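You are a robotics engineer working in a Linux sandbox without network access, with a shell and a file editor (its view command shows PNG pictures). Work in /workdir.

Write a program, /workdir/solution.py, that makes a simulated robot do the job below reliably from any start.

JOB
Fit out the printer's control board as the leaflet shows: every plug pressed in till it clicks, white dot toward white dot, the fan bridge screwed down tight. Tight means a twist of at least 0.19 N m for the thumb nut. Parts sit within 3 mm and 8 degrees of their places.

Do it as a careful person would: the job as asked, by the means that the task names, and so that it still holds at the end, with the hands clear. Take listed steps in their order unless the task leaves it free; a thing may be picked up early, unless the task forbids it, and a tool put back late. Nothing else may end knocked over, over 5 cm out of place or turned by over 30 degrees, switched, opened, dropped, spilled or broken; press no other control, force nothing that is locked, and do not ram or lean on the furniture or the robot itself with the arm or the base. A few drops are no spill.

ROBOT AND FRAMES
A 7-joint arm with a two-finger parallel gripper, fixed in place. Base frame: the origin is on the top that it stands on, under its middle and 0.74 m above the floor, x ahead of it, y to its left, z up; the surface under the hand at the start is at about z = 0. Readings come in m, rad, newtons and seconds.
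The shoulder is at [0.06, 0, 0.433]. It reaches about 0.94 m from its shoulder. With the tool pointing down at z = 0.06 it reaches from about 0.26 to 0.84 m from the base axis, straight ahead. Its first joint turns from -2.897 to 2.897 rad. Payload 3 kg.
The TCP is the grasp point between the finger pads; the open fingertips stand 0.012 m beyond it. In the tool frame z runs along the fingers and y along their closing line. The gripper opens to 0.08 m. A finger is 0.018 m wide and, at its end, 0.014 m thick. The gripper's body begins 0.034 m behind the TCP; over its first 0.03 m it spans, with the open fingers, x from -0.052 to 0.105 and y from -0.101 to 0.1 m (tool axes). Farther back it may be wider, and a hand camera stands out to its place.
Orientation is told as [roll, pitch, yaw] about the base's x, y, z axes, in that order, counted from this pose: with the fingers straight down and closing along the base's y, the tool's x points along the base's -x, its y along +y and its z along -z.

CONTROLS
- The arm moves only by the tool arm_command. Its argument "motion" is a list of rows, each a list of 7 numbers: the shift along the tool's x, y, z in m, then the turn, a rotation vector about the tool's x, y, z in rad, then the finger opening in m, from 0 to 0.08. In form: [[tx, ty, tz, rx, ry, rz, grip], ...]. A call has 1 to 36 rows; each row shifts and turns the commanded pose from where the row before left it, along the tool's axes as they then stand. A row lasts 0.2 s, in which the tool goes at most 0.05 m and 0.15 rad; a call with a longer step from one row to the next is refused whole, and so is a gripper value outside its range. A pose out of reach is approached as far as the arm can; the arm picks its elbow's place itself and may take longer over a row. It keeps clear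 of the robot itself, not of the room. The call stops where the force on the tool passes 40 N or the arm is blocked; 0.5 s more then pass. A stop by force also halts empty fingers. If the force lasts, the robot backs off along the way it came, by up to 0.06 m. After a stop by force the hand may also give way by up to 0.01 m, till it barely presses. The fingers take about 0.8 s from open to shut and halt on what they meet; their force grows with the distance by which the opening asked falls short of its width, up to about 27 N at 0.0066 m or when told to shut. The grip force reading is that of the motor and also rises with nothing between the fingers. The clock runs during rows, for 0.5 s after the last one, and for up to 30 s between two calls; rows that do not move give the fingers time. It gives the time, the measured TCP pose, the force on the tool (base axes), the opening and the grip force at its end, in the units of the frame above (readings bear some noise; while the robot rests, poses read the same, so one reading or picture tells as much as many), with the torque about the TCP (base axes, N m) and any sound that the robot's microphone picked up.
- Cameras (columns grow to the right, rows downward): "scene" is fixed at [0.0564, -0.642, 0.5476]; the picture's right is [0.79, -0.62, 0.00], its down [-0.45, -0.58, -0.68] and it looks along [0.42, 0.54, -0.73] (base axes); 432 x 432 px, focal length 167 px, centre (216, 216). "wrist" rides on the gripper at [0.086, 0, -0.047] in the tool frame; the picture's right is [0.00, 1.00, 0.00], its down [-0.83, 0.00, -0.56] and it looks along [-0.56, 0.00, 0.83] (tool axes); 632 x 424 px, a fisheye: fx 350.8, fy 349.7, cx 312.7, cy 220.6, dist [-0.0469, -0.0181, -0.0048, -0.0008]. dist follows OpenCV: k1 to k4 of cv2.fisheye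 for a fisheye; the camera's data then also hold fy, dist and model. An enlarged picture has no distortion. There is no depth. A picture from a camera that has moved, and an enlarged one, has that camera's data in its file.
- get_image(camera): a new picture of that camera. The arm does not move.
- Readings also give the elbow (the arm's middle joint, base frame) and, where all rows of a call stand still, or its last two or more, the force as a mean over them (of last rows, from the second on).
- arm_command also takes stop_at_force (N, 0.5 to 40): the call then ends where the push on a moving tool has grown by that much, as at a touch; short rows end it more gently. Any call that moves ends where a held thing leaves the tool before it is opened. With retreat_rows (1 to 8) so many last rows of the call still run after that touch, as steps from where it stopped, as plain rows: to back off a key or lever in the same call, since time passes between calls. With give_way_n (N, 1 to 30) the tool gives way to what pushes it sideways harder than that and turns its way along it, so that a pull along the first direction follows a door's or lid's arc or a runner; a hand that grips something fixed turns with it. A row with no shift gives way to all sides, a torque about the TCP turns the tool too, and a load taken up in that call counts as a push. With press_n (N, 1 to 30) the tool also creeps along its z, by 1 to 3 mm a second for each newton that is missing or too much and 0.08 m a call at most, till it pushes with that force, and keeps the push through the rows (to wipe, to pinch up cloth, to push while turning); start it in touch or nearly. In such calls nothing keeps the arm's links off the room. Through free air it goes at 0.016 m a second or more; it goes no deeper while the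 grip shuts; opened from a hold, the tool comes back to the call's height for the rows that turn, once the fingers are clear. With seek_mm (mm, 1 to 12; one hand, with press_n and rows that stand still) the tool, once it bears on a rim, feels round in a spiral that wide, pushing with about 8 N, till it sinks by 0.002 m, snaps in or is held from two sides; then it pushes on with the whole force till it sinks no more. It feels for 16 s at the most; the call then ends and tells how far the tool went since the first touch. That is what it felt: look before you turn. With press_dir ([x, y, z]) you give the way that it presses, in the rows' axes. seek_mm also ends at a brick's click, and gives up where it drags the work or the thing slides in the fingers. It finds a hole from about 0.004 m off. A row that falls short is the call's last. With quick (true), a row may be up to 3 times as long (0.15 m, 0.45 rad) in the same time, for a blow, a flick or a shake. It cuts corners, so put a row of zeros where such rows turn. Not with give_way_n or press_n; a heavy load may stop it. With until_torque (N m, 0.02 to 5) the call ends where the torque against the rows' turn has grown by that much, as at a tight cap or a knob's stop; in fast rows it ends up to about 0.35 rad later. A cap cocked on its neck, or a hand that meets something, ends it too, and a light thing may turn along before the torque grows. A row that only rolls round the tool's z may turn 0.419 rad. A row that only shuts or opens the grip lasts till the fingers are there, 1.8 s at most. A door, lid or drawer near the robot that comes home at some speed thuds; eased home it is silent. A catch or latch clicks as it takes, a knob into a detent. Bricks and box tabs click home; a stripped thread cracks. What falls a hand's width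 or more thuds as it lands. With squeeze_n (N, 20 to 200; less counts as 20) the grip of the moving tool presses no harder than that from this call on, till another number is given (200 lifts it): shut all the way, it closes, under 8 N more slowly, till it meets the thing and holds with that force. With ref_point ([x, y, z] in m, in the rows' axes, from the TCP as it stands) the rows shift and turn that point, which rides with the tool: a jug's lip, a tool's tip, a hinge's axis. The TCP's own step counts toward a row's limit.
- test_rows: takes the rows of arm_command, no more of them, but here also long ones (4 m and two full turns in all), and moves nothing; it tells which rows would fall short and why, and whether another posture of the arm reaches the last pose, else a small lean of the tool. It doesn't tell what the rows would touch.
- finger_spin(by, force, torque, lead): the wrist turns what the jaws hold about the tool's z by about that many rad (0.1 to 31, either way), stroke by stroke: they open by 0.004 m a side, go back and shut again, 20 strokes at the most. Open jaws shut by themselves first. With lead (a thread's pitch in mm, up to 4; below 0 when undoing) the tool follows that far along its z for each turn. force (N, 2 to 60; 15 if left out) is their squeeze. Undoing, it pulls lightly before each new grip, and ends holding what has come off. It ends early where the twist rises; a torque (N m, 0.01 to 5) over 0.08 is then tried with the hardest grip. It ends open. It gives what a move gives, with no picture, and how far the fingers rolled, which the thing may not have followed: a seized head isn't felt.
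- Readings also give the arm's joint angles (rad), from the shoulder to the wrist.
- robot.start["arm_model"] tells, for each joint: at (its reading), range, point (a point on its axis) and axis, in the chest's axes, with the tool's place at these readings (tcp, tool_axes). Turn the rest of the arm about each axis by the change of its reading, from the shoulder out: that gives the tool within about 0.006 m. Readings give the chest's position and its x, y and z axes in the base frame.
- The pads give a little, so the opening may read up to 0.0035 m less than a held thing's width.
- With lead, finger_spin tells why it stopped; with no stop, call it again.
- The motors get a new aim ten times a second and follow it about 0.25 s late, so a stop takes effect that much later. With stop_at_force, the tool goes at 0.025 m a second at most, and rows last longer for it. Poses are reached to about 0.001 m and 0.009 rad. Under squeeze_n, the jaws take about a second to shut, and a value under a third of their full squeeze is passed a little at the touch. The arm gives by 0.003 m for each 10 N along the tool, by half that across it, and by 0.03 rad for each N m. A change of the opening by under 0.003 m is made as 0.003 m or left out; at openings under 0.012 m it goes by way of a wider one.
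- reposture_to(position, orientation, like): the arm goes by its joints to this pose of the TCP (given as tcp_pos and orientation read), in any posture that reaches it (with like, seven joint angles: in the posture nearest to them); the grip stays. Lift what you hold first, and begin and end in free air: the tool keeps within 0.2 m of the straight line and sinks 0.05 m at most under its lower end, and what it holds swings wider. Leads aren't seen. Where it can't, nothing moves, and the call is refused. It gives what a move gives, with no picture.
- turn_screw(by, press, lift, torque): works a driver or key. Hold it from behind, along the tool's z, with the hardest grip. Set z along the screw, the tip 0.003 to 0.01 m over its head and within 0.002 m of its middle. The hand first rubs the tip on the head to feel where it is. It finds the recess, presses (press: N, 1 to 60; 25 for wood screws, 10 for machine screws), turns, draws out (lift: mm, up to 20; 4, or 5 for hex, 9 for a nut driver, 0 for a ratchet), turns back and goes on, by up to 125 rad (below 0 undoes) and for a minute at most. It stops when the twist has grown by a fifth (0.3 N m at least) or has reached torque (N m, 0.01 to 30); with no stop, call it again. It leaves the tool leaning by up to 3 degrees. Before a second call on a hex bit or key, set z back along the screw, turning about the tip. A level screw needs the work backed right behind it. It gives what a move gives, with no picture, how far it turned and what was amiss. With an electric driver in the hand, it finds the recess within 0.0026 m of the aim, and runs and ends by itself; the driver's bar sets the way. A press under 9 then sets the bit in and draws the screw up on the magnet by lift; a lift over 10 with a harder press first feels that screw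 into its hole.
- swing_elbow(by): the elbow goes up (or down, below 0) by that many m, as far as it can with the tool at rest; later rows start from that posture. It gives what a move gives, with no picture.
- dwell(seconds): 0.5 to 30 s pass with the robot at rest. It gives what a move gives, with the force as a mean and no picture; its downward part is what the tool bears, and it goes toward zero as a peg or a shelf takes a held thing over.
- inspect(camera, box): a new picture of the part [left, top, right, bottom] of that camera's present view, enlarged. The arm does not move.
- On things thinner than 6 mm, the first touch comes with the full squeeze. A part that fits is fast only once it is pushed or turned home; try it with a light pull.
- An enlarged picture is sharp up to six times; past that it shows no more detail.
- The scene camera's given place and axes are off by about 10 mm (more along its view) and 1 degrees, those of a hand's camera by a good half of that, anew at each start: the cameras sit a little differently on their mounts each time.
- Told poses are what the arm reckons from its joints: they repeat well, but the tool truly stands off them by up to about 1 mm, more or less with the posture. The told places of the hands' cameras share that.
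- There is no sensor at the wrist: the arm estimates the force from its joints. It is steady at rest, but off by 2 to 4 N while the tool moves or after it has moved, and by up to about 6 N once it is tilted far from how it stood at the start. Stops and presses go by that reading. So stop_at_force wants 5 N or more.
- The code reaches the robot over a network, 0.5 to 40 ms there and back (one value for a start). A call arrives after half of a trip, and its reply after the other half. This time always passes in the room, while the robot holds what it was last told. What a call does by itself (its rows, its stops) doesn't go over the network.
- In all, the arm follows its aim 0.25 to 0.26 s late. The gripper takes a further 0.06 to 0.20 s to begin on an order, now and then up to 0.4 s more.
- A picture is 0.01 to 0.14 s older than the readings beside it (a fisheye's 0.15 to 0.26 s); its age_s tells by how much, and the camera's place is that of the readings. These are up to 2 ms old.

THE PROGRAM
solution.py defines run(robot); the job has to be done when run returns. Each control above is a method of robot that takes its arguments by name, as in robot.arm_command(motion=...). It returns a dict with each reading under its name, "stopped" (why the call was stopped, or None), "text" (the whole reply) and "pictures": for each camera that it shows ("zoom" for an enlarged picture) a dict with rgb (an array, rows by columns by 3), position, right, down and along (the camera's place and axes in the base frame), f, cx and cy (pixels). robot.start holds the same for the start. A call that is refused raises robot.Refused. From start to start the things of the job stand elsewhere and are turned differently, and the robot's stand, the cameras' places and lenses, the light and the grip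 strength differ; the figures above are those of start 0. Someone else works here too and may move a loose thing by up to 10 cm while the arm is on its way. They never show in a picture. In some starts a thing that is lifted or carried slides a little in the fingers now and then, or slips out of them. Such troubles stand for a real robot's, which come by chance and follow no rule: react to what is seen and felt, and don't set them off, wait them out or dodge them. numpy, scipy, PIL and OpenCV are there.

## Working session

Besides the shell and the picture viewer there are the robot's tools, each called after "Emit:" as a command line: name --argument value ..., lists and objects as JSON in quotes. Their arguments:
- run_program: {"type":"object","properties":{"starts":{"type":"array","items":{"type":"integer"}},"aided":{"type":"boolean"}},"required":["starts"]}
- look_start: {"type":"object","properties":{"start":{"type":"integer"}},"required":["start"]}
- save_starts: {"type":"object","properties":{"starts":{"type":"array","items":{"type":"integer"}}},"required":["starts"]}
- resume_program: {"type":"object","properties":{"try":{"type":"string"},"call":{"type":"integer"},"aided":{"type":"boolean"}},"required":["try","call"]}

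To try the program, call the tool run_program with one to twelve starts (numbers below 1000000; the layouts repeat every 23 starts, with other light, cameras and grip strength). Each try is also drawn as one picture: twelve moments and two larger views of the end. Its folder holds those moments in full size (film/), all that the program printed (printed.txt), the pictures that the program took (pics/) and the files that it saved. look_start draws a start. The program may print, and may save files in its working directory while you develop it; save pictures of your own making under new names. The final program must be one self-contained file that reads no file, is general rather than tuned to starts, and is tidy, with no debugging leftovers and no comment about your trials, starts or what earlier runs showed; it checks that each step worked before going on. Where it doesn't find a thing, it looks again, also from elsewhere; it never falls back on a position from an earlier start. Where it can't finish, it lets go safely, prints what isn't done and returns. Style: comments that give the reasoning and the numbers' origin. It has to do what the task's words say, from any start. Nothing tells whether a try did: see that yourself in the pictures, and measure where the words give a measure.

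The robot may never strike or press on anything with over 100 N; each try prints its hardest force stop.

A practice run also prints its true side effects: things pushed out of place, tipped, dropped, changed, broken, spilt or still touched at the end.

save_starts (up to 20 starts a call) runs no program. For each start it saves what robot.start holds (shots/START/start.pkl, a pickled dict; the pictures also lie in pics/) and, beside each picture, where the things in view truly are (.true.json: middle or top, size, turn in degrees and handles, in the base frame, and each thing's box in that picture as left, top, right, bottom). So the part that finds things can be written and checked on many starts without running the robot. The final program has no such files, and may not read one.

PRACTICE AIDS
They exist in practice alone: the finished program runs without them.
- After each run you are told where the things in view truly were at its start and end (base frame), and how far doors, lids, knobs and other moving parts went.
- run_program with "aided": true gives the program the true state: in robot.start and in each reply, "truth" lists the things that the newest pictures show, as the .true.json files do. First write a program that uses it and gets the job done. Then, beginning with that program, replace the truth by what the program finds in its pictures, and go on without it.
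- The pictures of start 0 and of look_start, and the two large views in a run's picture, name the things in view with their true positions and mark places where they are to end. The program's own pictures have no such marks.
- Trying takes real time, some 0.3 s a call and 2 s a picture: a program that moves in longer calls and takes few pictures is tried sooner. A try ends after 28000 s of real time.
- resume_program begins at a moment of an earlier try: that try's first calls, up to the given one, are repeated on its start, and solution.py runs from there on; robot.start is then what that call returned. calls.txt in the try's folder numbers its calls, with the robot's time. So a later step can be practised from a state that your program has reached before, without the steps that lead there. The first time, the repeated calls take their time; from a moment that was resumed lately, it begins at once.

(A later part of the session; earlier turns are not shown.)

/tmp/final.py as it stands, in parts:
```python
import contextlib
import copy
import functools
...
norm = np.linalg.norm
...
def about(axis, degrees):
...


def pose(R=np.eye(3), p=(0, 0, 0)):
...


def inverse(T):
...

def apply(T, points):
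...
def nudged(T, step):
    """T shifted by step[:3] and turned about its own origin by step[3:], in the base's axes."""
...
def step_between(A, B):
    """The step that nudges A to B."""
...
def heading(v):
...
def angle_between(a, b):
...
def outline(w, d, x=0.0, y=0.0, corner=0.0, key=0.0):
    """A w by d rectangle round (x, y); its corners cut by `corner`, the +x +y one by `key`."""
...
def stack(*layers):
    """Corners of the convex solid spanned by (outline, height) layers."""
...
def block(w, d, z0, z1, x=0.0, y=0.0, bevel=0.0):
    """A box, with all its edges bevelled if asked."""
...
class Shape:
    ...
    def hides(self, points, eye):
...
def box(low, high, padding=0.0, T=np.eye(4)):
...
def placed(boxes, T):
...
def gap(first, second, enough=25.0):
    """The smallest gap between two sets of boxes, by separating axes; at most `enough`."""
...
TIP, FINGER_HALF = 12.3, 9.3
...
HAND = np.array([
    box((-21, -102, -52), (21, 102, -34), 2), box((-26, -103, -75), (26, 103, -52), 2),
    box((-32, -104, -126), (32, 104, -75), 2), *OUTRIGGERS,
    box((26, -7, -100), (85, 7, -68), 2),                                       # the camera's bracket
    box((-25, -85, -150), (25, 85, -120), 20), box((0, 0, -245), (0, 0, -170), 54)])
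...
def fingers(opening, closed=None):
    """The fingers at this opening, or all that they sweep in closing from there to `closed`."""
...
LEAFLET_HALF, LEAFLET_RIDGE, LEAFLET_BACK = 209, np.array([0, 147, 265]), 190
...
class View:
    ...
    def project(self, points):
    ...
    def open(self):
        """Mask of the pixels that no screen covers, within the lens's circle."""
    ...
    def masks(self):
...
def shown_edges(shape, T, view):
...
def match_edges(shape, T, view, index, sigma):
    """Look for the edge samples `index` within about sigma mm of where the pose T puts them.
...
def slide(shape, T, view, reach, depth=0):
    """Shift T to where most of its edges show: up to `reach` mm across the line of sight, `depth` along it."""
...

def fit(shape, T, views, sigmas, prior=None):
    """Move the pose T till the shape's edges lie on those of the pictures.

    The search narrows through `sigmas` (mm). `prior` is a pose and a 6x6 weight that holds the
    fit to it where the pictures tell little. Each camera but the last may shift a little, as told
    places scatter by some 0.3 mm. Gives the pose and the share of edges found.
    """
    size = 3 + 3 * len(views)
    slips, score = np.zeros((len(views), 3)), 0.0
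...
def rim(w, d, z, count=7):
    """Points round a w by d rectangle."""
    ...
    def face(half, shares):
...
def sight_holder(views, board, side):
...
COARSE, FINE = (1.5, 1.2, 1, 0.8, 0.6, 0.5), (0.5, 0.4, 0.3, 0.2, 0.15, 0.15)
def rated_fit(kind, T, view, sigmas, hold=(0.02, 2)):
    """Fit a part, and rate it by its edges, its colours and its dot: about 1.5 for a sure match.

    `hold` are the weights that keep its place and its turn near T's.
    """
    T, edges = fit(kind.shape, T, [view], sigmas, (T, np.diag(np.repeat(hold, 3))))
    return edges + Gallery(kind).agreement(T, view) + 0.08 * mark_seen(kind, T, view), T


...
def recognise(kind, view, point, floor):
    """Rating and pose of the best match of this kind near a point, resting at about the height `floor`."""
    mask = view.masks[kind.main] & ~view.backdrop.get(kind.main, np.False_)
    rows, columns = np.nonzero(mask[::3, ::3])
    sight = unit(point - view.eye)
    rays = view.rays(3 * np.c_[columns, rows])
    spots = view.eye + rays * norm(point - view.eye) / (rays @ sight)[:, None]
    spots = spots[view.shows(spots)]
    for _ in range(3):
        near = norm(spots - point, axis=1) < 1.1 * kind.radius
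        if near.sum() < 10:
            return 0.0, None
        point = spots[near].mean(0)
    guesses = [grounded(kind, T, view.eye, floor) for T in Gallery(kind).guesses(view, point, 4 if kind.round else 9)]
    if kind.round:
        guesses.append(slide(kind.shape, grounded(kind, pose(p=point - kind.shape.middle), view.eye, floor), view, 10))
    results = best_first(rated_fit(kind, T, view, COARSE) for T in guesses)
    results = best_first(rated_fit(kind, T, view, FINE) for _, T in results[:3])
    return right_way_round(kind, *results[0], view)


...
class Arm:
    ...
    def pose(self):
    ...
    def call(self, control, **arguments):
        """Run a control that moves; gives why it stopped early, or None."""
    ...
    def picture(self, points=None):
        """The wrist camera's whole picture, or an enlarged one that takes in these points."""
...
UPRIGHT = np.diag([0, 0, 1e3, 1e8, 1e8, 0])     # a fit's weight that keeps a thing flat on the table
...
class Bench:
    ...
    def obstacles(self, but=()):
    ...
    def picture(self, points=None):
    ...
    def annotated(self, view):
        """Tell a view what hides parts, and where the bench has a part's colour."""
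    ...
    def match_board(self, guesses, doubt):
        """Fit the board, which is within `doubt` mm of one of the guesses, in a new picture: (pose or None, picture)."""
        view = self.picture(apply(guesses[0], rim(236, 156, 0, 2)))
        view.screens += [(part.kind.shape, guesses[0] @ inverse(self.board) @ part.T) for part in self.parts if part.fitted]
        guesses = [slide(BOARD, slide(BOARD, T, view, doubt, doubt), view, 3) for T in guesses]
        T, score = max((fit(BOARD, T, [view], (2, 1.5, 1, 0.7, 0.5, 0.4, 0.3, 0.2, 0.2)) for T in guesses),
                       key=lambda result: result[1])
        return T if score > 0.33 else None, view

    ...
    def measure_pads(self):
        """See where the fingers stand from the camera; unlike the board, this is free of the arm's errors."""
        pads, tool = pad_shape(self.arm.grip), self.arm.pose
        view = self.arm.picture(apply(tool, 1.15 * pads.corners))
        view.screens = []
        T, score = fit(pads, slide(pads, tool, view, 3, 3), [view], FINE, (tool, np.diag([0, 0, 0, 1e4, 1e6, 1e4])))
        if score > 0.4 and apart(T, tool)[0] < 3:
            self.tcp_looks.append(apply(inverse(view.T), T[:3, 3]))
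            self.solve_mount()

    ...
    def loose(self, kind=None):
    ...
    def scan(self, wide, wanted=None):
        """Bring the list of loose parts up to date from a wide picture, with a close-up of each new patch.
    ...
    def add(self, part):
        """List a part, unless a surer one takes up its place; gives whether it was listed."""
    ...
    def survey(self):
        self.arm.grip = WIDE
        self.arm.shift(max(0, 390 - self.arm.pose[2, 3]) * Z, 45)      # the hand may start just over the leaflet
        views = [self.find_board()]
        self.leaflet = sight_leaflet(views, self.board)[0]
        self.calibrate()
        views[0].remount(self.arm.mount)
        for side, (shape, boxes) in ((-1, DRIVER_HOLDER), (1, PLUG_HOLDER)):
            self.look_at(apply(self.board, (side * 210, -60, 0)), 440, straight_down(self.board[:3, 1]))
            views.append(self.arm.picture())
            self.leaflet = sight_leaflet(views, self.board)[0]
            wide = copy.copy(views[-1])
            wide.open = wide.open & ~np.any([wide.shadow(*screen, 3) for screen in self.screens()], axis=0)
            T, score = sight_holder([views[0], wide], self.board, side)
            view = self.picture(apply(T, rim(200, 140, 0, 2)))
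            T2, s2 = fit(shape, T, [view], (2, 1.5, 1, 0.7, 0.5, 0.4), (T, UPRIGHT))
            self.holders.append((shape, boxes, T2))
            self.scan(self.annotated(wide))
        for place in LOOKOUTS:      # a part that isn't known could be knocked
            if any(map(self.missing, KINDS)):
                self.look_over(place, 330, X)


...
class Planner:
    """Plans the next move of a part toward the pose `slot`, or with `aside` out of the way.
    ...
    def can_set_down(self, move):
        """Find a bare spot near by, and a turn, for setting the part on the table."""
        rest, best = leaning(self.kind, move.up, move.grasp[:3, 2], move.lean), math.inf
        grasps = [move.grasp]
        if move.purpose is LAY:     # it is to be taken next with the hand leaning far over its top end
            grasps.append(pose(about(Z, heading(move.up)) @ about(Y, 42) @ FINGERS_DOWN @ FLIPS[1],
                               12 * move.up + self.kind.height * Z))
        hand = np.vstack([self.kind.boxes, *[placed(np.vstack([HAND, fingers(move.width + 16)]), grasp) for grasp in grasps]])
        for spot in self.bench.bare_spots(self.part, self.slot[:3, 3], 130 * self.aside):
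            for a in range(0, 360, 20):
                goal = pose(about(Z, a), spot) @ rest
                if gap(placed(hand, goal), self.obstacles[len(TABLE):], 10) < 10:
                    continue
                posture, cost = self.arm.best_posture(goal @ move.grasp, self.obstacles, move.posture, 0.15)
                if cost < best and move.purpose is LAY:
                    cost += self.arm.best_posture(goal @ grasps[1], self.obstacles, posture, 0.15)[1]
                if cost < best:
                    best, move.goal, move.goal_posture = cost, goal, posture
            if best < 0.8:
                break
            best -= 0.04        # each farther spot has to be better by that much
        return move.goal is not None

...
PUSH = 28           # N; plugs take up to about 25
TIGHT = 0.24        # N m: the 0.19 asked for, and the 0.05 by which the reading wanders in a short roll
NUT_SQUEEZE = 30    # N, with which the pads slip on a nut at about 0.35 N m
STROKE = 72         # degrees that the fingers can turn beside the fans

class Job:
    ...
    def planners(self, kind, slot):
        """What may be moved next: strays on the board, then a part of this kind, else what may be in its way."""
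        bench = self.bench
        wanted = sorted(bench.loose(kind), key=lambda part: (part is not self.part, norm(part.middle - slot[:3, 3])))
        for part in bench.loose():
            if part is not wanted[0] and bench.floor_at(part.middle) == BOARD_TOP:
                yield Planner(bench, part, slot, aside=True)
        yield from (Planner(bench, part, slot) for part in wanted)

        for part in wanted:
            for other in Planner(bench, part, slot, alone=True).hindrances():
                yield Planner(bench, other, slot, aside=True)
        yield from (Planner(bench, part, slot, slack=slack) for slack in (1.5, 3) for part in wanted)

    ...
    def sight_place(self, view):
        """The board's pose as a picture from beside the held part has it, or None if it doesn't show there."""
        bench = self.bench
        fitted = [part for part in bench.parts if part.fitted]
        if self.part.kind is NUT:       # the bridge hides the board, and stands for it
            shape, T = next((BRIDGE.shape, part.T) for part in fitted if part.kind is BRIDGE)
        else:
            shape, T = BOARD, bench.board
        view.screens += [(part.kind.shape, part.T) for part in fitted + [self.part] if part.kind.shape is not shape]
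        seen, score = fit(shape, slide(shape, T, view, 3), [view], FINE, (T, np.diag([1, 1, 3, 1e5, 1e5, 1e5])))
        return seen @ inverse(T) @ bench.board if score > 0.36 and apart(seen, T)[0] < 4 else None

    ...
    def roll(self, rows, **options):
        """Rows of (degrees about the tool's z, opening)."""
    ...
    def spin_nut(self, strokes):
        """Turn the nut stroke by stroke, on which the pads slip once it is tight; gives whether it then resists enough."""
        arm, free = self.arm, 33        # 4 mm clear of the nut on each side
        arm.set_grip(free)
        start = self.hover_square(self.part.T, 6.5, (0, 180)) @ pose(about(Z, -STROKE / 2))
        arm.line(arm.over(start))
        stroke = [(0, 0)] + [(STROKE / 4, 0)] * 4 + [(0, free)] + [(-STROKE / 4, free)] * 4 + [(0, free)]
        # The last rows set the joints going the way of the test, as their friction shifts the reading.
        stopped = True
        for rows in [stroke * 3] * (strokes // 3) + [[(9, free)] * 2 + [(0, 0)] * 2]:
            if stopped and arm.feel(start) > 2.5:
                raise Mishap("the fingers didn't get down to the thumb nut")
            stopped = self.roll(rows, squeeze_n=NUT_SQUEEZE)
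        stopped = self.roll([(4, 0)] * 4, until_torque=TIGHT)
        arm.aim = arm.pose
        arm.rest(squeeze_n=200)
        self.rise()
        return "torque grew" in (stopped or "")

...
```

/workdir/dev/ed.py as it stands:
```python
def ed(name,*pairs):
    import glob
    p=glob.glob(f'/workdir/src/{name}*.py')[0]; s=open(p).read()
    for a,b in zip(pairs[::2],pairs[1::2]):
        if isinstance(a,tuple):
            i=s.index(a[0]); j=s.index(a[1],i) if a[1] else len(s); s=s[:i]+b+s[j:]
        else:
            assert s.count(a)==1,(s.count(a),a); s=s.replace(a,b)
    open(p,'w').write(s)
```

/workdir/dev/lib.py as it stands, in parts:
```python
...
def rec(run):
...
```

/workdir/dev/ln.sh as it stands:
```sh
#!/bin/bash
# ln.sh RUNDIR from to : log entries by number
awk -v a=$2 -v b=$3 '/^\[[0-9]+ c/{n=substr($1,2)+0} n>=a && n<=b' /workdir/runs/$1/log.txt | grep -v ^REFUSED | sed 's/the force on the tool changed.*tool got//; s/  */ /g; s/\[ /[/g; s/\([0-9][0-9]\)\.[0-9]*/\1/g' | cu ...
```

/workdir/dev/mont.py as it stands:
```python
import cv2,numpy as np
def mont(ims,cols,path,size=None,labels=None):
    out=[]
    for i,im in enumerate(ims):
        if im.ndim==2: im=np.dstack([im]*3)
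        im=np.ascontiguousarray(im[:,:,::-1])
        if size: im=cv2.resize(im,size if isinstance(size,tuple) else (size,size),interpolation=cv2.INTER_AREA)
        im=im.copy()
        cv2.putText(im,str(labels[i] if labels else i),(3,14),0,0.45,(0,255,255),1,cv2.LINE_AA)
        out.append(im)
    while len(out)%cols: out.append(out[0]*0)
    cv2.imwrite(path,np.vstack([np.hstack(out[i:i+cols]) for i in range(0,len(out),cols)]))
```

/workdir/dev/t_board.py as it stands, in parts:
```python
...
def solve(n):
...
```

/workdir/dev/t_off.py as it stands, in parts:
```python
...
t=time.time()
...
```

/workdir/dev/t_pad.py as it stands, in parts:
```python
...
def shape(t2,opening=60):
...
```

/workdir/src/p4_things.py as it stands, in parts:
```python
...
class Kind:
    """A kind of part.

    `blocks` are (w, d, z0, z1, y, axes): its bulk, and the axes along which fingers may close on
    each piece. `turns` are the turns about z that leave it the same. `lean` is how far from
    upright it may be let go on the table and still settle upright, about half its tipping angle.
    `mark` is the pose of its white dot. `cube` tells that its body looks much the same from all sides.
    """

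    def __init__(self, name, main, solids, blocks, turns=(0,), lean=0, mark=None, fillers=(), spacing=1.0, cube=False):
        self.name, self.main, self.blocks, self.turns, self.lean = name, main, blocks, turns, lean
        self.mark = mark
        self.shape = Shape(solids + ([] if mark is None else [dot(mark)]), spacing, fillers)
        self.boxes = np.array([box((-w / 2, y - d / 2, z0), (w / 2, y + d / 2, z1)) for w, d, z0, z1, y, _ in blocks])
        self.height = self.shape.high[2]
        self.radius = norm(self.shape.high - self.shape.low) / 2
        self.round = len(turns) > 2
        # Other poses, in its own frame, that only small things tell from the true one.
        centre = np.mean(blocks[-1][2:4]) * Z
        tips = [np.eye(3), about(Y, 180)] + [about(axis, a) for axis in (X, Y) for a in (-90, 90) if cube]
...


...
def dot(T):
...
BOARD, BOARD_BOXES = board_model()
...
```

```bash
cd /workdir/dev; cp -r ../src /tmp/src_before_tidy; python - <<'E'
from ed import ed
import re,glob
ed('pa',
("TIGHT = 0.24","STROKE = 72"),
"""TIGHT = 0.26        # N m: the 0.19 asked for, and the 0.07 by which the reading wanders in a short roll
NUT_SQUEEZE = 35    # N; the pads slip on a nut at about 0.01 N m for each newton, which spares its thread
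""",
"[[(9, free)] * 2 + [(0, 0)] * 2]","[[(9, free)] * 2 + [(0, free)] * 2 + [(0, 0)] * 2]",
"self.roll([(4, 0)] * 4, until_torque=TIGHT)","self.roll([(4, 0)] * 8, until_torque=TIGHT)")
ed('p6',"return 0.0, None","return -1.0, None","fit(kind.shape, T, [view], sigmas","fit(kind.shape, T, view, sigmas")
ed('p5',("def fit(shape, T, views",None),
'''def fit(shape, T, view, sigmas, prior=None):
    """Move the pose T till the shape's edges lie on those of the picture.

    The search narrows through `sigmas` (mm). `prior` is a pose and a 6x6 weight that holds the
    fit to it where the picture tells little. Gives the pose and the share of edges found.
    """
    for i, sigma in enumerate(sigmas):
        if i % 3 == 0:
            index = shown_edges(shape, T, view)
        if len(index) < 12:
            return T, 0.0
        points, across, offset, sure = match_edges(shape, T, view, index, sigma)
        J = np.c_[across, np.cross(points - T[:3, 3], across)]
        H, g = J.T @ (J * sure[:, None]), J.T @ (sure * offset)
        if prior:
            H += prior[1]
            g += prior[1] @ step_between(T, prior[0])
        # While matches are loose, damping keeps the badly seen directions from running away.
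        H += np.diag([1, 1, 1, 100, 100, 100]) * (0.01 + 2 * min(sigma, 1) ** 2)
        T = nudged(T, np.linalg.solve(H, g))
    return T, float(sure.mean())
''')
ed('p8',"fit(BOARD, T, [view],","fit(BOARD, T, view,","3, 3), [view], FINE","3, 3), view, FINE",
("            T, score = sight_holder(","            self.scan(self.annotated(wide))"),
"""            T = sight_holder([views[0], wide], self.board, side)[0]
            view = self.picture(apply(T, rim(200, 140, 0, 2)))
            self.holders.append((shape, boxes, fit(shape, T, view, (2, 1.5, 1, 0.7, 0.5, 0.4), (T, UPRIGHT))[0]))
""")
ed('pa',"view, 3), [view], FINE","view, 3), view, FINE")
p=glob.glob('/workdir/src/p4*')[0]; s=open(p).read()
s=re.sub(r', "(|x|y|xy)"\)',')',s)
s=s.replace("for w, d, z0, z1, y, _ in blocks","for w, d, z0, z1, y in blocks")
open(p,'w').write(s)
ed('p4',("    `blocks` are (w, d, z0, z1, y, axes)",'    """\n\n    def __init__'),
'''    `main` is its chief colour and `blocks` (w, d, z0, z1, y) are its bulk. `turns` are the turns
    about z that leave it the same. `lean` is how far from upright it may be let go on the table
    and still settle upright: about half its tipping angle, and 0 if it can't stand. `mark` is the
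    pose of its white dot. `cube` tells that its body looks much the same from all sides.
''')
E
grep -n "\[view\]" ../src/*.py; diff /tmp/src_before_tidy/p4_things.py ../src/p4_things.py | grep '^>' ; python build.py final /tmp/final.py; awk 'length>120{print FILENAME": "FNR": "length}' /tmp/final.py | wc -l;  awk 'length>120 && !/DEBUG/{print FILENAME":"FNR":"$0}' ../src/*.py | sed 's/..\/src\///'; python -m pyflakes /tmp/final.py; python show.py 035_29 final
```

```text
../src/p8_bench.py:195:            rough = [sight_board([view], np.array([300, 0]), np.array([500, 700]))[::-1] for view in views]
../src/p8_bench.py:200:                    T, score = sight_board([view], T[:3, 3], 250)
>     `main` is its chief colour and `blocks` (w, d, z0, z1, y) are its bulk. `turns` are the turns
>     about z that leave it the same. `lean` is how far from upright it may be let go on the table
>     and still settle upright: about half its tipping angle, and 0 if it can't stand. `mark` is the
>     pose of its white dot. `cube` tells that its body looks much the same from all sides.
>         self.boxes = np.array([box((-w / 2, y - d / 2, z0), (w / 2, y + d / 2, z1)) for w, d, z0, z1, y in blocks])
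>                 [(12.4, 19, 0, 8, 0), (16.5, 25, 8, 9.6, 0), (13.2, 13.7, 9.6, 22.9, -1)],
>                 [(1.2, 14.4, 0, 6.7, 0), (5.3, 19, 6.7, 19, 0)], turns=(0, 180))
>              [(12, 9, 0, 7.9, 0), (15, 15, 7.9, 21.8, 0)], lean=10, mark=pose(p=(5, 5, 21.8)), cube=True)
>              [(12, 16, 0, 5.9, 0), (17, 22, 5.9, 23.8, 0)], lean=10, mark=pose(p=(5.5, 8, 23.8)), cube=True)
>              [(6, 19, 0, 7.9, 0), (1.6, 24, 7.9, 39.9, 0), (6.7, 21.2, 10.2, 29.4, 0)],
>              [(4.4, 12.1, 0, 12.4, 0), (8.3, 18, 12.4, 42, 0)], turns=(0, 180))
>                ("any", prism(circle(3.3), -0.03, 34.03))], [(16, 16, 0, 34, 0)], ANY_TURN, lean=12)
>            [(14, 14, 0, 5, 0), (24.6, 24.6, 5, 14, 0)], ANY_TURN, lean=20,
>               [(220, 44, 0, 4, 0), (132, 40, 4, 14, 0)], turns=(0, 180), lean=20, spacing=2)
2305 lines
22
p4_things.py:83:              [("orange", block(220, 44, 0, 4)), *[("any", prism(circle(3.45, x, 0, 12), -0.03, 4.03)) for x in (-96, 96)],
p4_things.py:154:    box((-LEAFLET_HALF, 0, 0), (LEAFLET_HALF, 0, norm(LEAFLET_RIDGE - foot)), 6, pose(swing(Z, LEAFLET_RIDGE - foot), foot))
p6_find.py:75:    inside = np.vstack([face(np.linspace(-200, 200, 13), [0.015, 0.07]), face((-202, -185, 185, 202), (0.15, 0.3, 0.5))])
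p6_find.py:125:        column, row = np.clip(view.project(points).round(), 0, view.size - 1).astype(int).reshape(-1, self.SIZE ** 2, 2).T
p7_arm.py:147:            if bulge > (70 if len(self.load) else 150) or T[2, 3] < min(start[2], end[2]) - (40 if T[2, 3] > 110 else 8):
p7_arm.py:226:            stopped = self.call("reposture_to", position=(T[:3, 3] / 1000).tolist(), orientation=angles, like=q.tolist())
p8_bench.py:39:    return np.any([shape.hides(apply(inverse(T), points), apply(inverse(T), eye)) for shape, T in screens], axis=0).mean()
p8_bench.py:119:        """Fit the board, which is within `doubt` mm of one of the guesses, in a new picture: (pose or None, picture)."""
p8_bench.py:121:        view.screens += [(part.kind.shape, guesses[0] @ inverse(self.board) @ part.T) for part in self.parts if part.fitted]
p8_bench.py:252:            if gap(np.array([box(spot, spot + 60 * Z, 42), box(spot + (-80, -80, 65), spot + (80, 80, 150))]), things, 1) > 0:
p8_bench.py:268:            masks[colour] = cv2.morphologyEx((masks[colour] & ~bench).astype(np.uint8), cv2.MORPH_OPEN, np.ones((least, least)))
p9_plan.py:33:    places = np.array([(u, 0, z.min() - TIP + depth) for u in np.arange(-15, 15.1, 1.5) for depth in range(2, 22)], np.float32)
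p9_plan.py:134:            tips = tcps[:, None] + stack((outline(2 * FINGER_HALF, widths.max(initial=0) + 30), TIP)) @ (T[:3, :3] @ R).T
p9_plan.py:191:        hand = np.vstack([self.kind.boxes, *[placed(np.vstack([HAND, fingers(move.width + 16)]), grasp) for grasp in grasps]])
p9_plan.py:245:            found += [part for part in self.bench.loose() if part not in [self.part, *found] and gap(hand, part.boxes) < 2 * CLEAR]
pa_job.py:97:        """Measure how the part sits in the fingers, in a picture that also shows these points; None if it can't be made out."""
pa_job.py:139:            goal = pose(about(Z, heading(arm.pose[:3, 1]) - heading((goal @ grasp)[:3, 1])), move.goal[:3, 3] * [1, 1, 0]) @ goal
pa_job.py:270:        """Bring the hand upright over a fitted part's pose; gives the tool's pose with the fingertips at that height."""
pa_job.py:288:        guesses = [slide(kind.shape, part.T @ pose(about(Y, a), Z), view, 4) for a in ((0,) if kind.lean else (-5, 0, 5))]
pa_job.py:291:        return T[:3, 2] if rating > 0.9 and angle_between(T[:3, 2], Z) < 20 and norm(step_between(part.T, T)[:2]) < 3.5 else None
pa_job.py:336:        return self.arm.call("arm_command", motion=[[0, 0, 0, 0, 0, math.radians(a), grip / 1000] for a, grip in rows], **options)
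pa_job.py:339:        """Turn the nut stroke by stroke, on which the pads slip once it is tight; gives whether it then resists enough."""
python3.13: No module named pyflakes
Traceback (most recent call last):
  File "/workdir/dev/show.py", line 5, in <module>
    r,ns=a.split(':'); r=r.replace('_','_start') if 'start' not in r else r
    ^^^^
ValueError: not enough values to unpack (expected 2, got 1)
```

View /workdir/runs/035_start29/film.png

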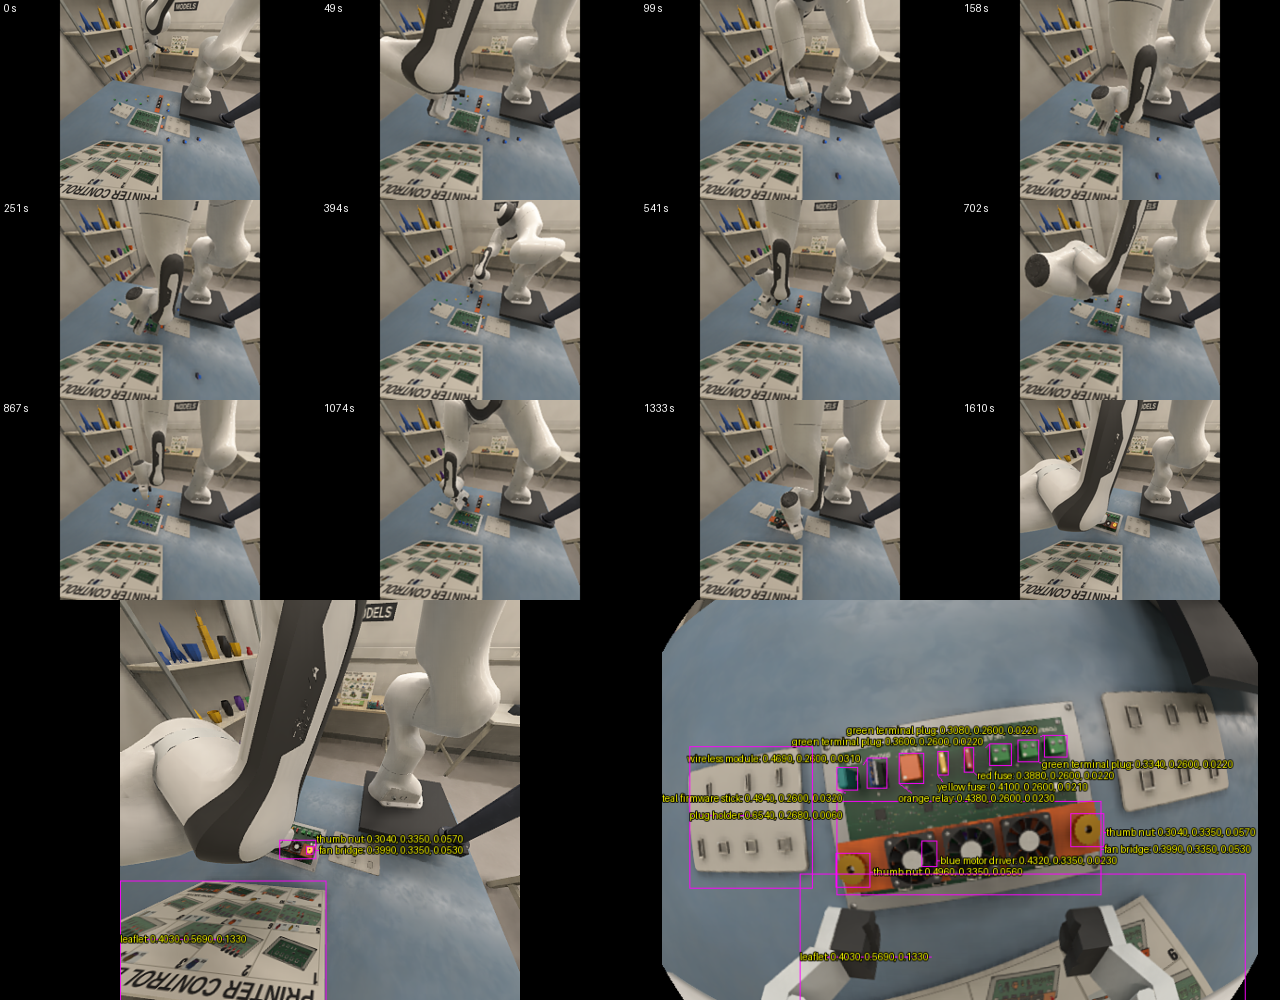

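```bash
cd /workdir; W=200 dev/ln.sh 035_start29 452 520 | grep -E "enter|seek|DONE|grip|lineup|top|plan"; cd dev; python - <<'E'
from lib import *
L=rec('035_start29'); last=None
for i,l in enumerate(L):
    if i>760 and l[2].get('truth'):
        s=[(t['name'][:8],t['centre'],t['tilt']) for t in l[2]['truth'] if any(k in t['name'] for k in('spacer','bridge','nut')) and abs(t['centre'][1]-.335)<.01]
        if s!=last and s: print(i,s)
        last=s
print(L[-1][2]['truth'][0])
E
```

```text
[453 c800] plan spacer purpose=fit cost=0.69 lean=0 width=15 opening=31 tcp=[0. 0. 28] up=[-0. 0. -1.] d=[1.44 17]
[454 c803] grip off=[0.01 0.44 0.28] width=15 want=15 force=[2. -0.3 0.5] ff=42
[460 c813] lineup off=[-0.2 0.11 -0.31 0.15 -0.07 0.24] lag=[-0.21 -0.03 -0.18 0.21 0.05 0.23]
[464 c815] lineup off=[-0.3 0.04 -0.04 0.01 -0.04 -0.22] lag=[-0.1 -0. -0.11 0.14 -0.09 -0.1 ]
[465 c816] enter left=-0.96 off=[0.55 -0.04 -0.96] force=[2.1 0.6 0. ] heard=
[466 c818] DONE spacer t=1199
[467 c818] plan spacer purpose=fit cost=0.86 lean=0 width=15 opening=31 tcp=[0. 0. 28] up=[-0. 0. -1.] d=[404 44]
[469 c822] plan spacer purpose=fit cost=0.87 lean=0 width=15 opening=31 tcp=[0. 0. 28] up=[-0. -0. -1.] d=[0.92 45 ]
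[471 c824] plan spacer purpose=fit cost=0.74 lean=0 width=15 opening=31 tcp=[0. 0. 28] up=[-0. -0. -1.] d=[0.66 61]
[473 c826] plan spacer purpose=fit cost=0.63 lean=0 width=15 opening=31 tcp=[0. 0. 28] up=[-0. -0. -1.] d=[1.36 18]
[474 c829] grip off=[0.16 -0.27 -0.07] width=15 want=15 force=[2.2 0.5 0.5] ff=42
[480 c838] lineup off=[-0.3 -0.09 0.27 0.02 0.18 -0.07] lag=[-0.35 0.16 0.03 0.03 0.15 -0.06]
[484 c840] lineup off=[-0.44 -0.1 -0. 0.04 0.09 -0.07] lag=[-0.28 -0.21 0.07 0.03 0.25 -0.1 ]
[485 c841] enter left=-0.8 off=[0.28 0.5 -0.8 ] force=[3.2 -0.1 1.4] heard=
[486 c843] DONE spacer t=1233
[487 c843] plan fan bridge purpose=fit cost=1.43 lean=0 width=40 opening=56 tcp=[0. 0. 18] up=[-0. 0. -1.] d=[286 48]
[489 c847] plan fan bridge purpose=fit cost=1.18 lean=0 width=40 opening=56 tcp=[0. 0. 18] up=[-0. 0. -1.] d=[1.3 0.43]
[490 c850] grip off=[0.44 -0.3 -0.39] width=39 want=40 force=[0.6 0.4 1. ] ff=41
[496 c859] lineup off=[0.23 0.18 0.01 0.06 -0.18 0.13] lag=[-0.22 0.2 0.08 -0.09 -0.17 0.12]
[500 c861] lineup off=[-0.87 -0.43 -0.01 0. -0.24 0.12] lag=[-0.68 -0.02 -0.39 0.02 -0.26 0.19]
[501 c862] enter left=-0.92 off=[0.11 0.54 -0.92] force=[5.1 0.4 2.3] heard=
[502 c864] DONE fan bridge t=1258
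[503 c864] plan thumb nut purpose=fit cost=2.89 lean=0 width=24 opening=40 tcp=[0. 0. 18] up=[-0. 0. -1.] d=[280 32]
[505 c868] plan thumb nut purpose=fit cost=2.58 lean=0 width=24 opening=40 tcp=[0. 0. 18] up=[0. 0. -1.] d=[1.18 11 ]
[506 c871] grip off=[0.43 -0.27 -0.41] width=23 want=24 force=[1.3 1. 1. ] ff=41
[512 c880] lineup off=[-0.34 0.04 -0.28 -0.14 0. 0.24] lag=[-0.13 -0.28 -0.04 -0.12 0.05 0.25]
[516 c882] lineup off=[-0.71 0.18 0.08 -0.03 -0.04 -0.18] lag=[-0.61 -0.1 0.12 -0.2 0.03 -0.04]
[517 c883] enter left=0.52 off=[1.12 -0.42 0.52] force=[1.6 0.3 -0.1] heard=
[518 c903] spin stopped=stopped in row 4: the torque grew by the amount asked; the commanded pose is now the measured one off=[0.59 -0.4 0.45 -0. 0. -0.53] heard= width=24
[519 c910] top off=[0.59 -0.2 0.52] force=[1.8 1.2 -0.9] heard=
[520 c911] DONE thumb nut t=1414
809 [('white sp', [0.304, 0.336, 0.085], 0)]
811 [('white sp', [0.304, 0.336, 0.086], 0)]
812 [('white sp', [0.304, 0.335, 0.082], 0)]
814 [('white sp', [0.304, 0.336, 0.076], 0)]
816 [('white sp', [0.304, 0.335, 0.028], 0)]
834 [('white sp', [0.496, 0.334, 0.085], 0), ('white sp', [0.304, 0.335, 0.028], 0)]
837 [('white sp', [0.496, 0.334, 0.082], 0), ('white sp', [0.304, 0.335, 0.028], 0)]
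839 [('white sp', [0.496, 0.334, 0.076], 0), ('white sp', [0.304, 0.335, 0.028], 0)]
841 [('white sp', [0.496, 0.335, 0.028], 0), ('white sp', [0.304, 0.335, 0.028], 0)]
855 [('fan brid', [0.4, 0.335, 0.075], 0), ('white sp', [0.496, 0.335, 0.028], 0), ('white sp', [0.304, 0.335, 0.028], 0)]
857 [('fan brid', [0.399, 0.335, 0.076], 0), ('white sp', [0.496, 0.335, 0.028], 0), ('white sp', [0.304, 0.335, 0.028], 0)]
858 [('fan brid', [0.399, 0.335, 0.072], 0), ('white sp', [0.496, 0.335, 0.028], 0), ('white sp', [0.304, 0.335, 0.028], 0)]
860 [('fan brid', [0.4, 0.335, 0.066], 0), ('white sp', [0.496, 0.335, 0.028], 0), ('white sp', [0.304, 0.335, 0.028], 0)]
862 [('fan brid', [0.399, 0.335, 0.053], 0), ('white sp', [0.496, 0.335, 0.028], 0), ('white sp', [0.304, 0.335, 0.028], 0)]
876 [('fan brid', [0.399, 0.335, 0.053], 0), ('white sp', [0.496, 0.335, 0.028], 0), ('white sp', [0.304, 0.335, 0.028], 0), ('thumb nu', [0.303, 0.335, 0.075], 0)]
879 [('fan brid', [0.399, 0.335, 0.053], 0), ('white sp', [0.496, 0.335, 0.028], 0), ('white sp', [0.304, 0.335, 0.028], 0), ('thumb nu', [0.303, 0.335, 0.072], 0)]
881 [('fan brid', [0.399, 0.335, 0.053], 0), ('white sp', [0.496, 0.335, 0.028], 0), ('white sp', [0.304, 0.335, 0.028], 0), ('thumb nu', [0.303, 0.335, 0.065], 0)]
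883 [('fan brid', [0.399, 0.335, 0.053], 0), ('white sp', [0.496, 0.335, 0.028], 0), ('white sp', [0.304, 0.335, 0.028], 0), ('thumb nu', [0.304, 0.335, 0.062], 0)]
891 [('fan brid', [0.399, 0.335, 0.053], 0), ('white sp', [0.496, 0.335, 0.028], 0), ('white sp', [0.304, 0.335, 0.028], 0), ('thumb nu', [0.304, 0.335, 0.061], 0)]
893 [('fan brid', [0.399, 0.335, 0.053], 0), ('white sp', [0.496, 0.335, 0.028], 0), ('white sp', [0.304, 0.335, 0.028], 0), ('thumb nu', [0.304, 0.335, 0.06], 0)]
895 [('fan brid', [0.399, 0.335, 0.053], 0), ('white sp', [0.496, 0.335, 0.028], 0), ('white sp', [0.304, 0.335, 0.028], 0), ('thumb nu', [0.304, 0.335, 0.059], 0)]
897 [('fan brid', [0.399, 0.335, 0.053], 0), ('white sp', [0.496, 0.335, 0.028], 0), ('white sp', [0.304, 0.335, 0.028], 0), ('thumb nu', [0.304, 0.335, 0.058], 0)]
898 [('fan brid', [0.399, 0.335, 0.053], 0), ('white sp', [0.496, 0.335, 0.028], 0), ('white sp', [0.304, 0.335, 0.028], 0), ('thumb nu', [0.304, 0.335, 0.057], 0)]
981 [('fan brid', [0.399, 0.335, 0.053], 0), ('white sp', [0.496, 0.335, 0.028], 0), ('white sp', [0.304, 0.335, 0.028], 0)]
982 [('fan brid', [0.399, 0.335, 0.053], 0), ('white sp', [0.496, 0.335, 0.028], 0), ('white sp', [0.304, 0.335, 0.028], 0), ('thumb nu', [0.304, 0.335, 0.057], 0)]
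983 [('fan brid', [0.399, 0.335, 0.053], 0), ('white sp', [0.496, 0.335, 0.028], 0), ('white sp', [0.304, 0.335, 0.028], 0)]
{'name': 'fan bridge', 'centre': [0.399, 0.335, 0.053], 'size': [0.22, 0.044, 0.014], 'yaw': 180.0, 'tilt': 0, 'foot_top_z': [0.045, 0.06]}
```

```bash
cd /workdir/dev; python - <<'E'
from ed import ed
ed('p1',"import contextlib\n",'''"""Fit out the printer's control board in the leaflet's order.

The wrist camera finds the board and the loose parts by fitting edge models of them to its
pictures; views of the board from several sides also tell how that camera sits on its mount.
Each part is taken (and stood up first, if it lies on its side), measured in the fingers, lined up
with its place in a picture that shows both, and put in. A plug counts as fitted once it has been
heard to click, a spacer or the bridge once it is all the way down the posts, and a nut once it
sits on the bridge and resists the twist asked for. After any mishap the robot looks at what is
there now and plans again.
"""

import contextlib
''')
ed('p4',
'''[("orange", block(220, 44, 0, 4)), *[("any",''','''[("orange", block(220, 44, 0, 4)),
               *[("any",''',
"norm(LEAFLET_RIDGE - foot)), 6, pose(","norm(LEAFLET_RIDGE - foot)), 6,\n        pose(")
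ed('p6',
"[0.015, 0.07]), face((-202","[0.015, 0.07]),\n                        face((-202",
"""        column, row = np.clip(view.project(points).round(), 0, view.size - 1).astype(int).reshape(-1, self.SIZE ** 2, 2).T
""","""        pixels = np.clip(view.project(points).round(), 0, view.size - 1).astype(int)
        column, row = pixels.reshape(-1, self.SIZE ** 2, 2).T
""")
ed('p7',
"""            if bulge > (70 if len(self.load) else 150) or T[2, 3] < min(start[2], end[2]) - (40 if T[2, 3] > 110 else 8):
""","""            sag = min(start[2], end[2]) - T[2, 3]
            # The robot allows 200 and 50; less is wanted with a load, and near the table.
            if bulge > (70 if len(self.load) else 150) or sag > (40 if T[2, 3] > 110 else 8):
""",
"""position=(T[:3, 3] / 1000).tolist(), orientation=angles, like=q.tolist())""","""position=(T[:3, 3] / 1000).tolist(), orientation=angles,
                                like=q.tolist())""")
ed('p8',
"""    return np.any([shape.hides(apply(inverse(T), points), apply(inverse(T), eye)) for shape, T in screens], axis=0).mean()
""","""    hidden = [shape.hides(apply(inverse(T), points), apply(inverse(T), eye)) for shape, T in screens]
    return np.any(hidden, axis=0).mean()
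""",
'"""Fit the board, which is within `doubt` mm of one of the guesses, in a new picture: (pose or None, picture)."""','"""Fit the board within `doubt` mm of one of the guesses, in a new picture: (pose or None, picture)."""',
"inverse(self.board) @ part.T) for part in self.parts if part.fitted]","inverse(self.board) @ part.T)\n                         for part in self.parts if part.fitted]",
"""            if gap(np.array([box(spot, spot + 60 * Z, 42), box(spot + (-80, -80, 65), spot + (80, 80, 150))]), things, 1) > 0:
""","""            room = np.array([box(spot, spot + 60 * Z, 42), box(spot + (-80, -80, 65), spot + (80, 80, 150))])
            if gap(room, things, 1) > 0:
""",
"""            masks[colour] = cv2.morphologyEx((masks[colour] & ~bench).astype(np.uint8), cv2.MORPH_OPEN, np.ones((least, least)))
""","""            mask = (masks[colour] & ~bench).astype(np.uint8)
            masks[colour] = cv2.morphologyEx(mask, cv2.MORPH_OPEN, np.ones((least, least)))
""")
ed('p9',
"""    places = np.array([(u, 0, z.min() - TIP + depth) for u in np.arange(-15, 15.1, 1.5) for depth in range(2, 22)], np.float32)
""","""    places = np.array([(u, 0, z.min() - TIP + depth)
                       for u in np.arange(-15, 15.1, 1.5) for depth in range(2, 22)], np.float32)
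""",
"""            tips = tcps[:, None] + stack((outline(2 * FINGER_HALF, widths.max(initial=0) + 30), TIP)) @ (T[:3, :3] @ R).T
""","""            corners = stack((outline(2 * FINGER_HALF, widths.max(initial=0) + 30), TIP))
            tips = tcps[:, None] + corners @ (T[:3, :3] @ R).T
""",
"""        hand = np.vstack([self.kind.boxes, *[placed(np.vstack([HAND, fingers(move.width + 16)]), grasp) for grasp in grasps]])
""","""        hand = np.vstack([HAND, fingers(move.width + 16)])
        space = np.vstack([self.kind.boxes, *[placed(hand, grasp) for grasp in grasps]])
""",
"if gap(placed(hand, goal), self.obstacles[len","if gap(placed(space, goal), self.obstacles[len",
"for part in self.bench.loose() if part not in [self.part","for part in self.bench.loose()\n                      if part not in [self.part")
ed('pa',
'"""Measure how the part sits in the fingers, in a picture that also shows these points; None if it can\'t be made out."""',
'"""Measure how the part sits in the fingers; gives the picture, which also shows these points, or None."""',
"""            goal = pose(about(Z, heading(arm.pose[:3, 1]) - heading((goal @ grasp)[:3, 1])), move.goal[:3, 3] * [1, 1, 0]) @ goal
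""","""            yaw = heading(arm.pose[:3, 1]) - heading((goal @ grasp)[:3, 1])
            goal = pose(about(Z, yaw), move.goal[:3, 3] * [1, 1, 0]) @ goal
""",
'"""Bring the hand upright over a fitted part\'s pose; gives the tool\'s pose with the fingertips at that height."""',
'"""Bring the hand upright over a part\'s pose T; gives the tool\'s pose with the fingertips at that height."""',
"""        guesses = [slide(kind.shape, part.T @ pose(about(Y, a), Z), view, 4) for a in ((0,) if kind.lean else (-5, 0, 5))]
""","""        leans = (0,) if kind.lean else (-5, 0, 5)
        guesses = [slide(kind.shape, part.T @ pose(about(Y, a), Z), view, 4) for a in leans]
""",
"""        return T[:3, 2] if rating > 0.9 and angle_between(T[:3, 2], Z) < 20 and norm(step_between(part.T, T)[:2]) < 3.5 else None
""","""        in_socket = angle_between(T[:3, 2], Z) < 20 and norm(step_between(part.T, T)[:2]) < 3.5
        return T[:3, 2] if rating > 0.9 and in_socket else None
""",
"""        return self.arm.call("arm_command", motion=[[0, 0, 0, 0, 0, math.radians(a), grip / 1000] for a, grip in rows], **options)
""","""        motion = [[0, 0, 0, 0, 0, math.radians(a), grip / 1000] for a, grip in rows]
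        return self.arm.call("arm_command", motion=motion, **options)
""",
'"""Turn the nut stroke by stroke, on which the pads slip once it is tight; gives whether it then resists enough."""',
'"""Turn the nut by strokes, in which the pads slip once it is tight; gives whether it then resists enough."""',
"""        yield from (Planner(bench, part, slot) for part in wanted)

""","""        yield from (Planner(bench, part, slot) for part in wanted)
""")
E
python build.py final /tmp/final.py; awk 'length>120' /tmp/final.py
cat > lint.py <<'E'
import ast,re,sys,builtins
s=open(sys.argv[1]).read(); t=ast.parse(s)
names=set()
for n in ast.walk(t):
    if isinstance(n,(ast.FunctionDef,ast.ClassDef)): names.add(n.name)
    if isinstance(n,ast.Attribute) and isinstance(n.ctx,ast.Store): names.add(n.attr)
for n in t.body:
    if isinstance(n,ast.Assign): names|={x.id for x in ast.walk(n.targets[0]) if isinstance(x,ast.Name)}
loads={n.id for n in ast.walk(t) if isinstance(n,ast.Name) and isinstance(n.ctx,ast.Load)}|{n.attr for n in ast.walk(t) if isinstance(n,ast.Attribute) and isinstance(n.ctx,ast.Load)}
print('unused',names-loads)
g={}; exec(s,g)
for f in ast.walk(t):
    if isinstance(f,ast.FunctionDef):
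        st={n.id for n in ast.walk(f) if isinstance(n,ast.Name) and isinstance(n.ctx,ast.Store)}|{a.arg for a in ast.walk(f) if isinstance(a,ast.arg)}|{n.name for n in ast.walk(f) if isinstance(n,(ast.FunctionDef,ast.ExceptHandler)) and n is not f and n.name}
        ld={n.id for n in ast.walk(f) if isinstance(n,ast.Name) and isinstance(n.ctx,ast.Load)}
        if st-ld-{'_','self'}: print(f.name,'unused',st-ld-{'_'})
        if f.col_offset<=4 and ld-st-set(g)-set(dir(builtins)): print(f.name,'undefined',ld-st-set(g)-set(dir(builtins)))
E
python lint.py /tmp/final.py; python t_plug.py 035 | tail -1; python t_off.py 035_start39 43 1; python t_off.py 035_start39 700 2
```

```text
2334 lines
unused {'run', '__init__'}
score undefined {'frame', 'tests', 'views'}
look_at unused {'camera'}
35 [1.58 0.08 1.58 0.51 1.54 0.46] [0.11 1.38 0.12 1.77 0.13 1.31] [1.73 5.57 1.73 5.93 1.7  5.01]
blue driver [('blue driver', array([618., 215.,  10.]), array([ 0.9 , -0.01,  0.44])), ('blue driver', array([556., 280.,  12.]), array([0.96, 0.26, 0.05])), ('blue driver', array([432., 396.,   8.]), array([ 1. ,  0. , -0.1])), ('blue driver', array([660., 281.,  19.]), array([ 0.07,  1.  , -0.05]))]
blue driver aside False slack 0.0 1 0.3
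   stand 6.2 0 13.7 30 [ 7.03 -1.   26.62] [ 0.56  0.01 -0.83] [625.83 222.42  23.36]
thumb nut [('thumb nut', array([725.,  38.,   7.]), array([ 0., -0.,  1.])), ('thumb nut', array([ 181., -129.,    7.]), array([ 0., -0.,  1.]))]
thumb nut aside False slack 0.0 2 0.6
   fit 1.6 0 24.7 41 [ 0.   0.  18.1] [ 0. -0. -1.] [725.03  37.73  18.08]
   fit 1.8 0 24.7 41 [ 0.   0.  18.1] [-0. -0. -1.] [725.03  37.73  18.08]
```

```bash
cd /workdir; python dev/build.py final; cp solution.py dev/final_v1.py
```

```text
2334 lines
```

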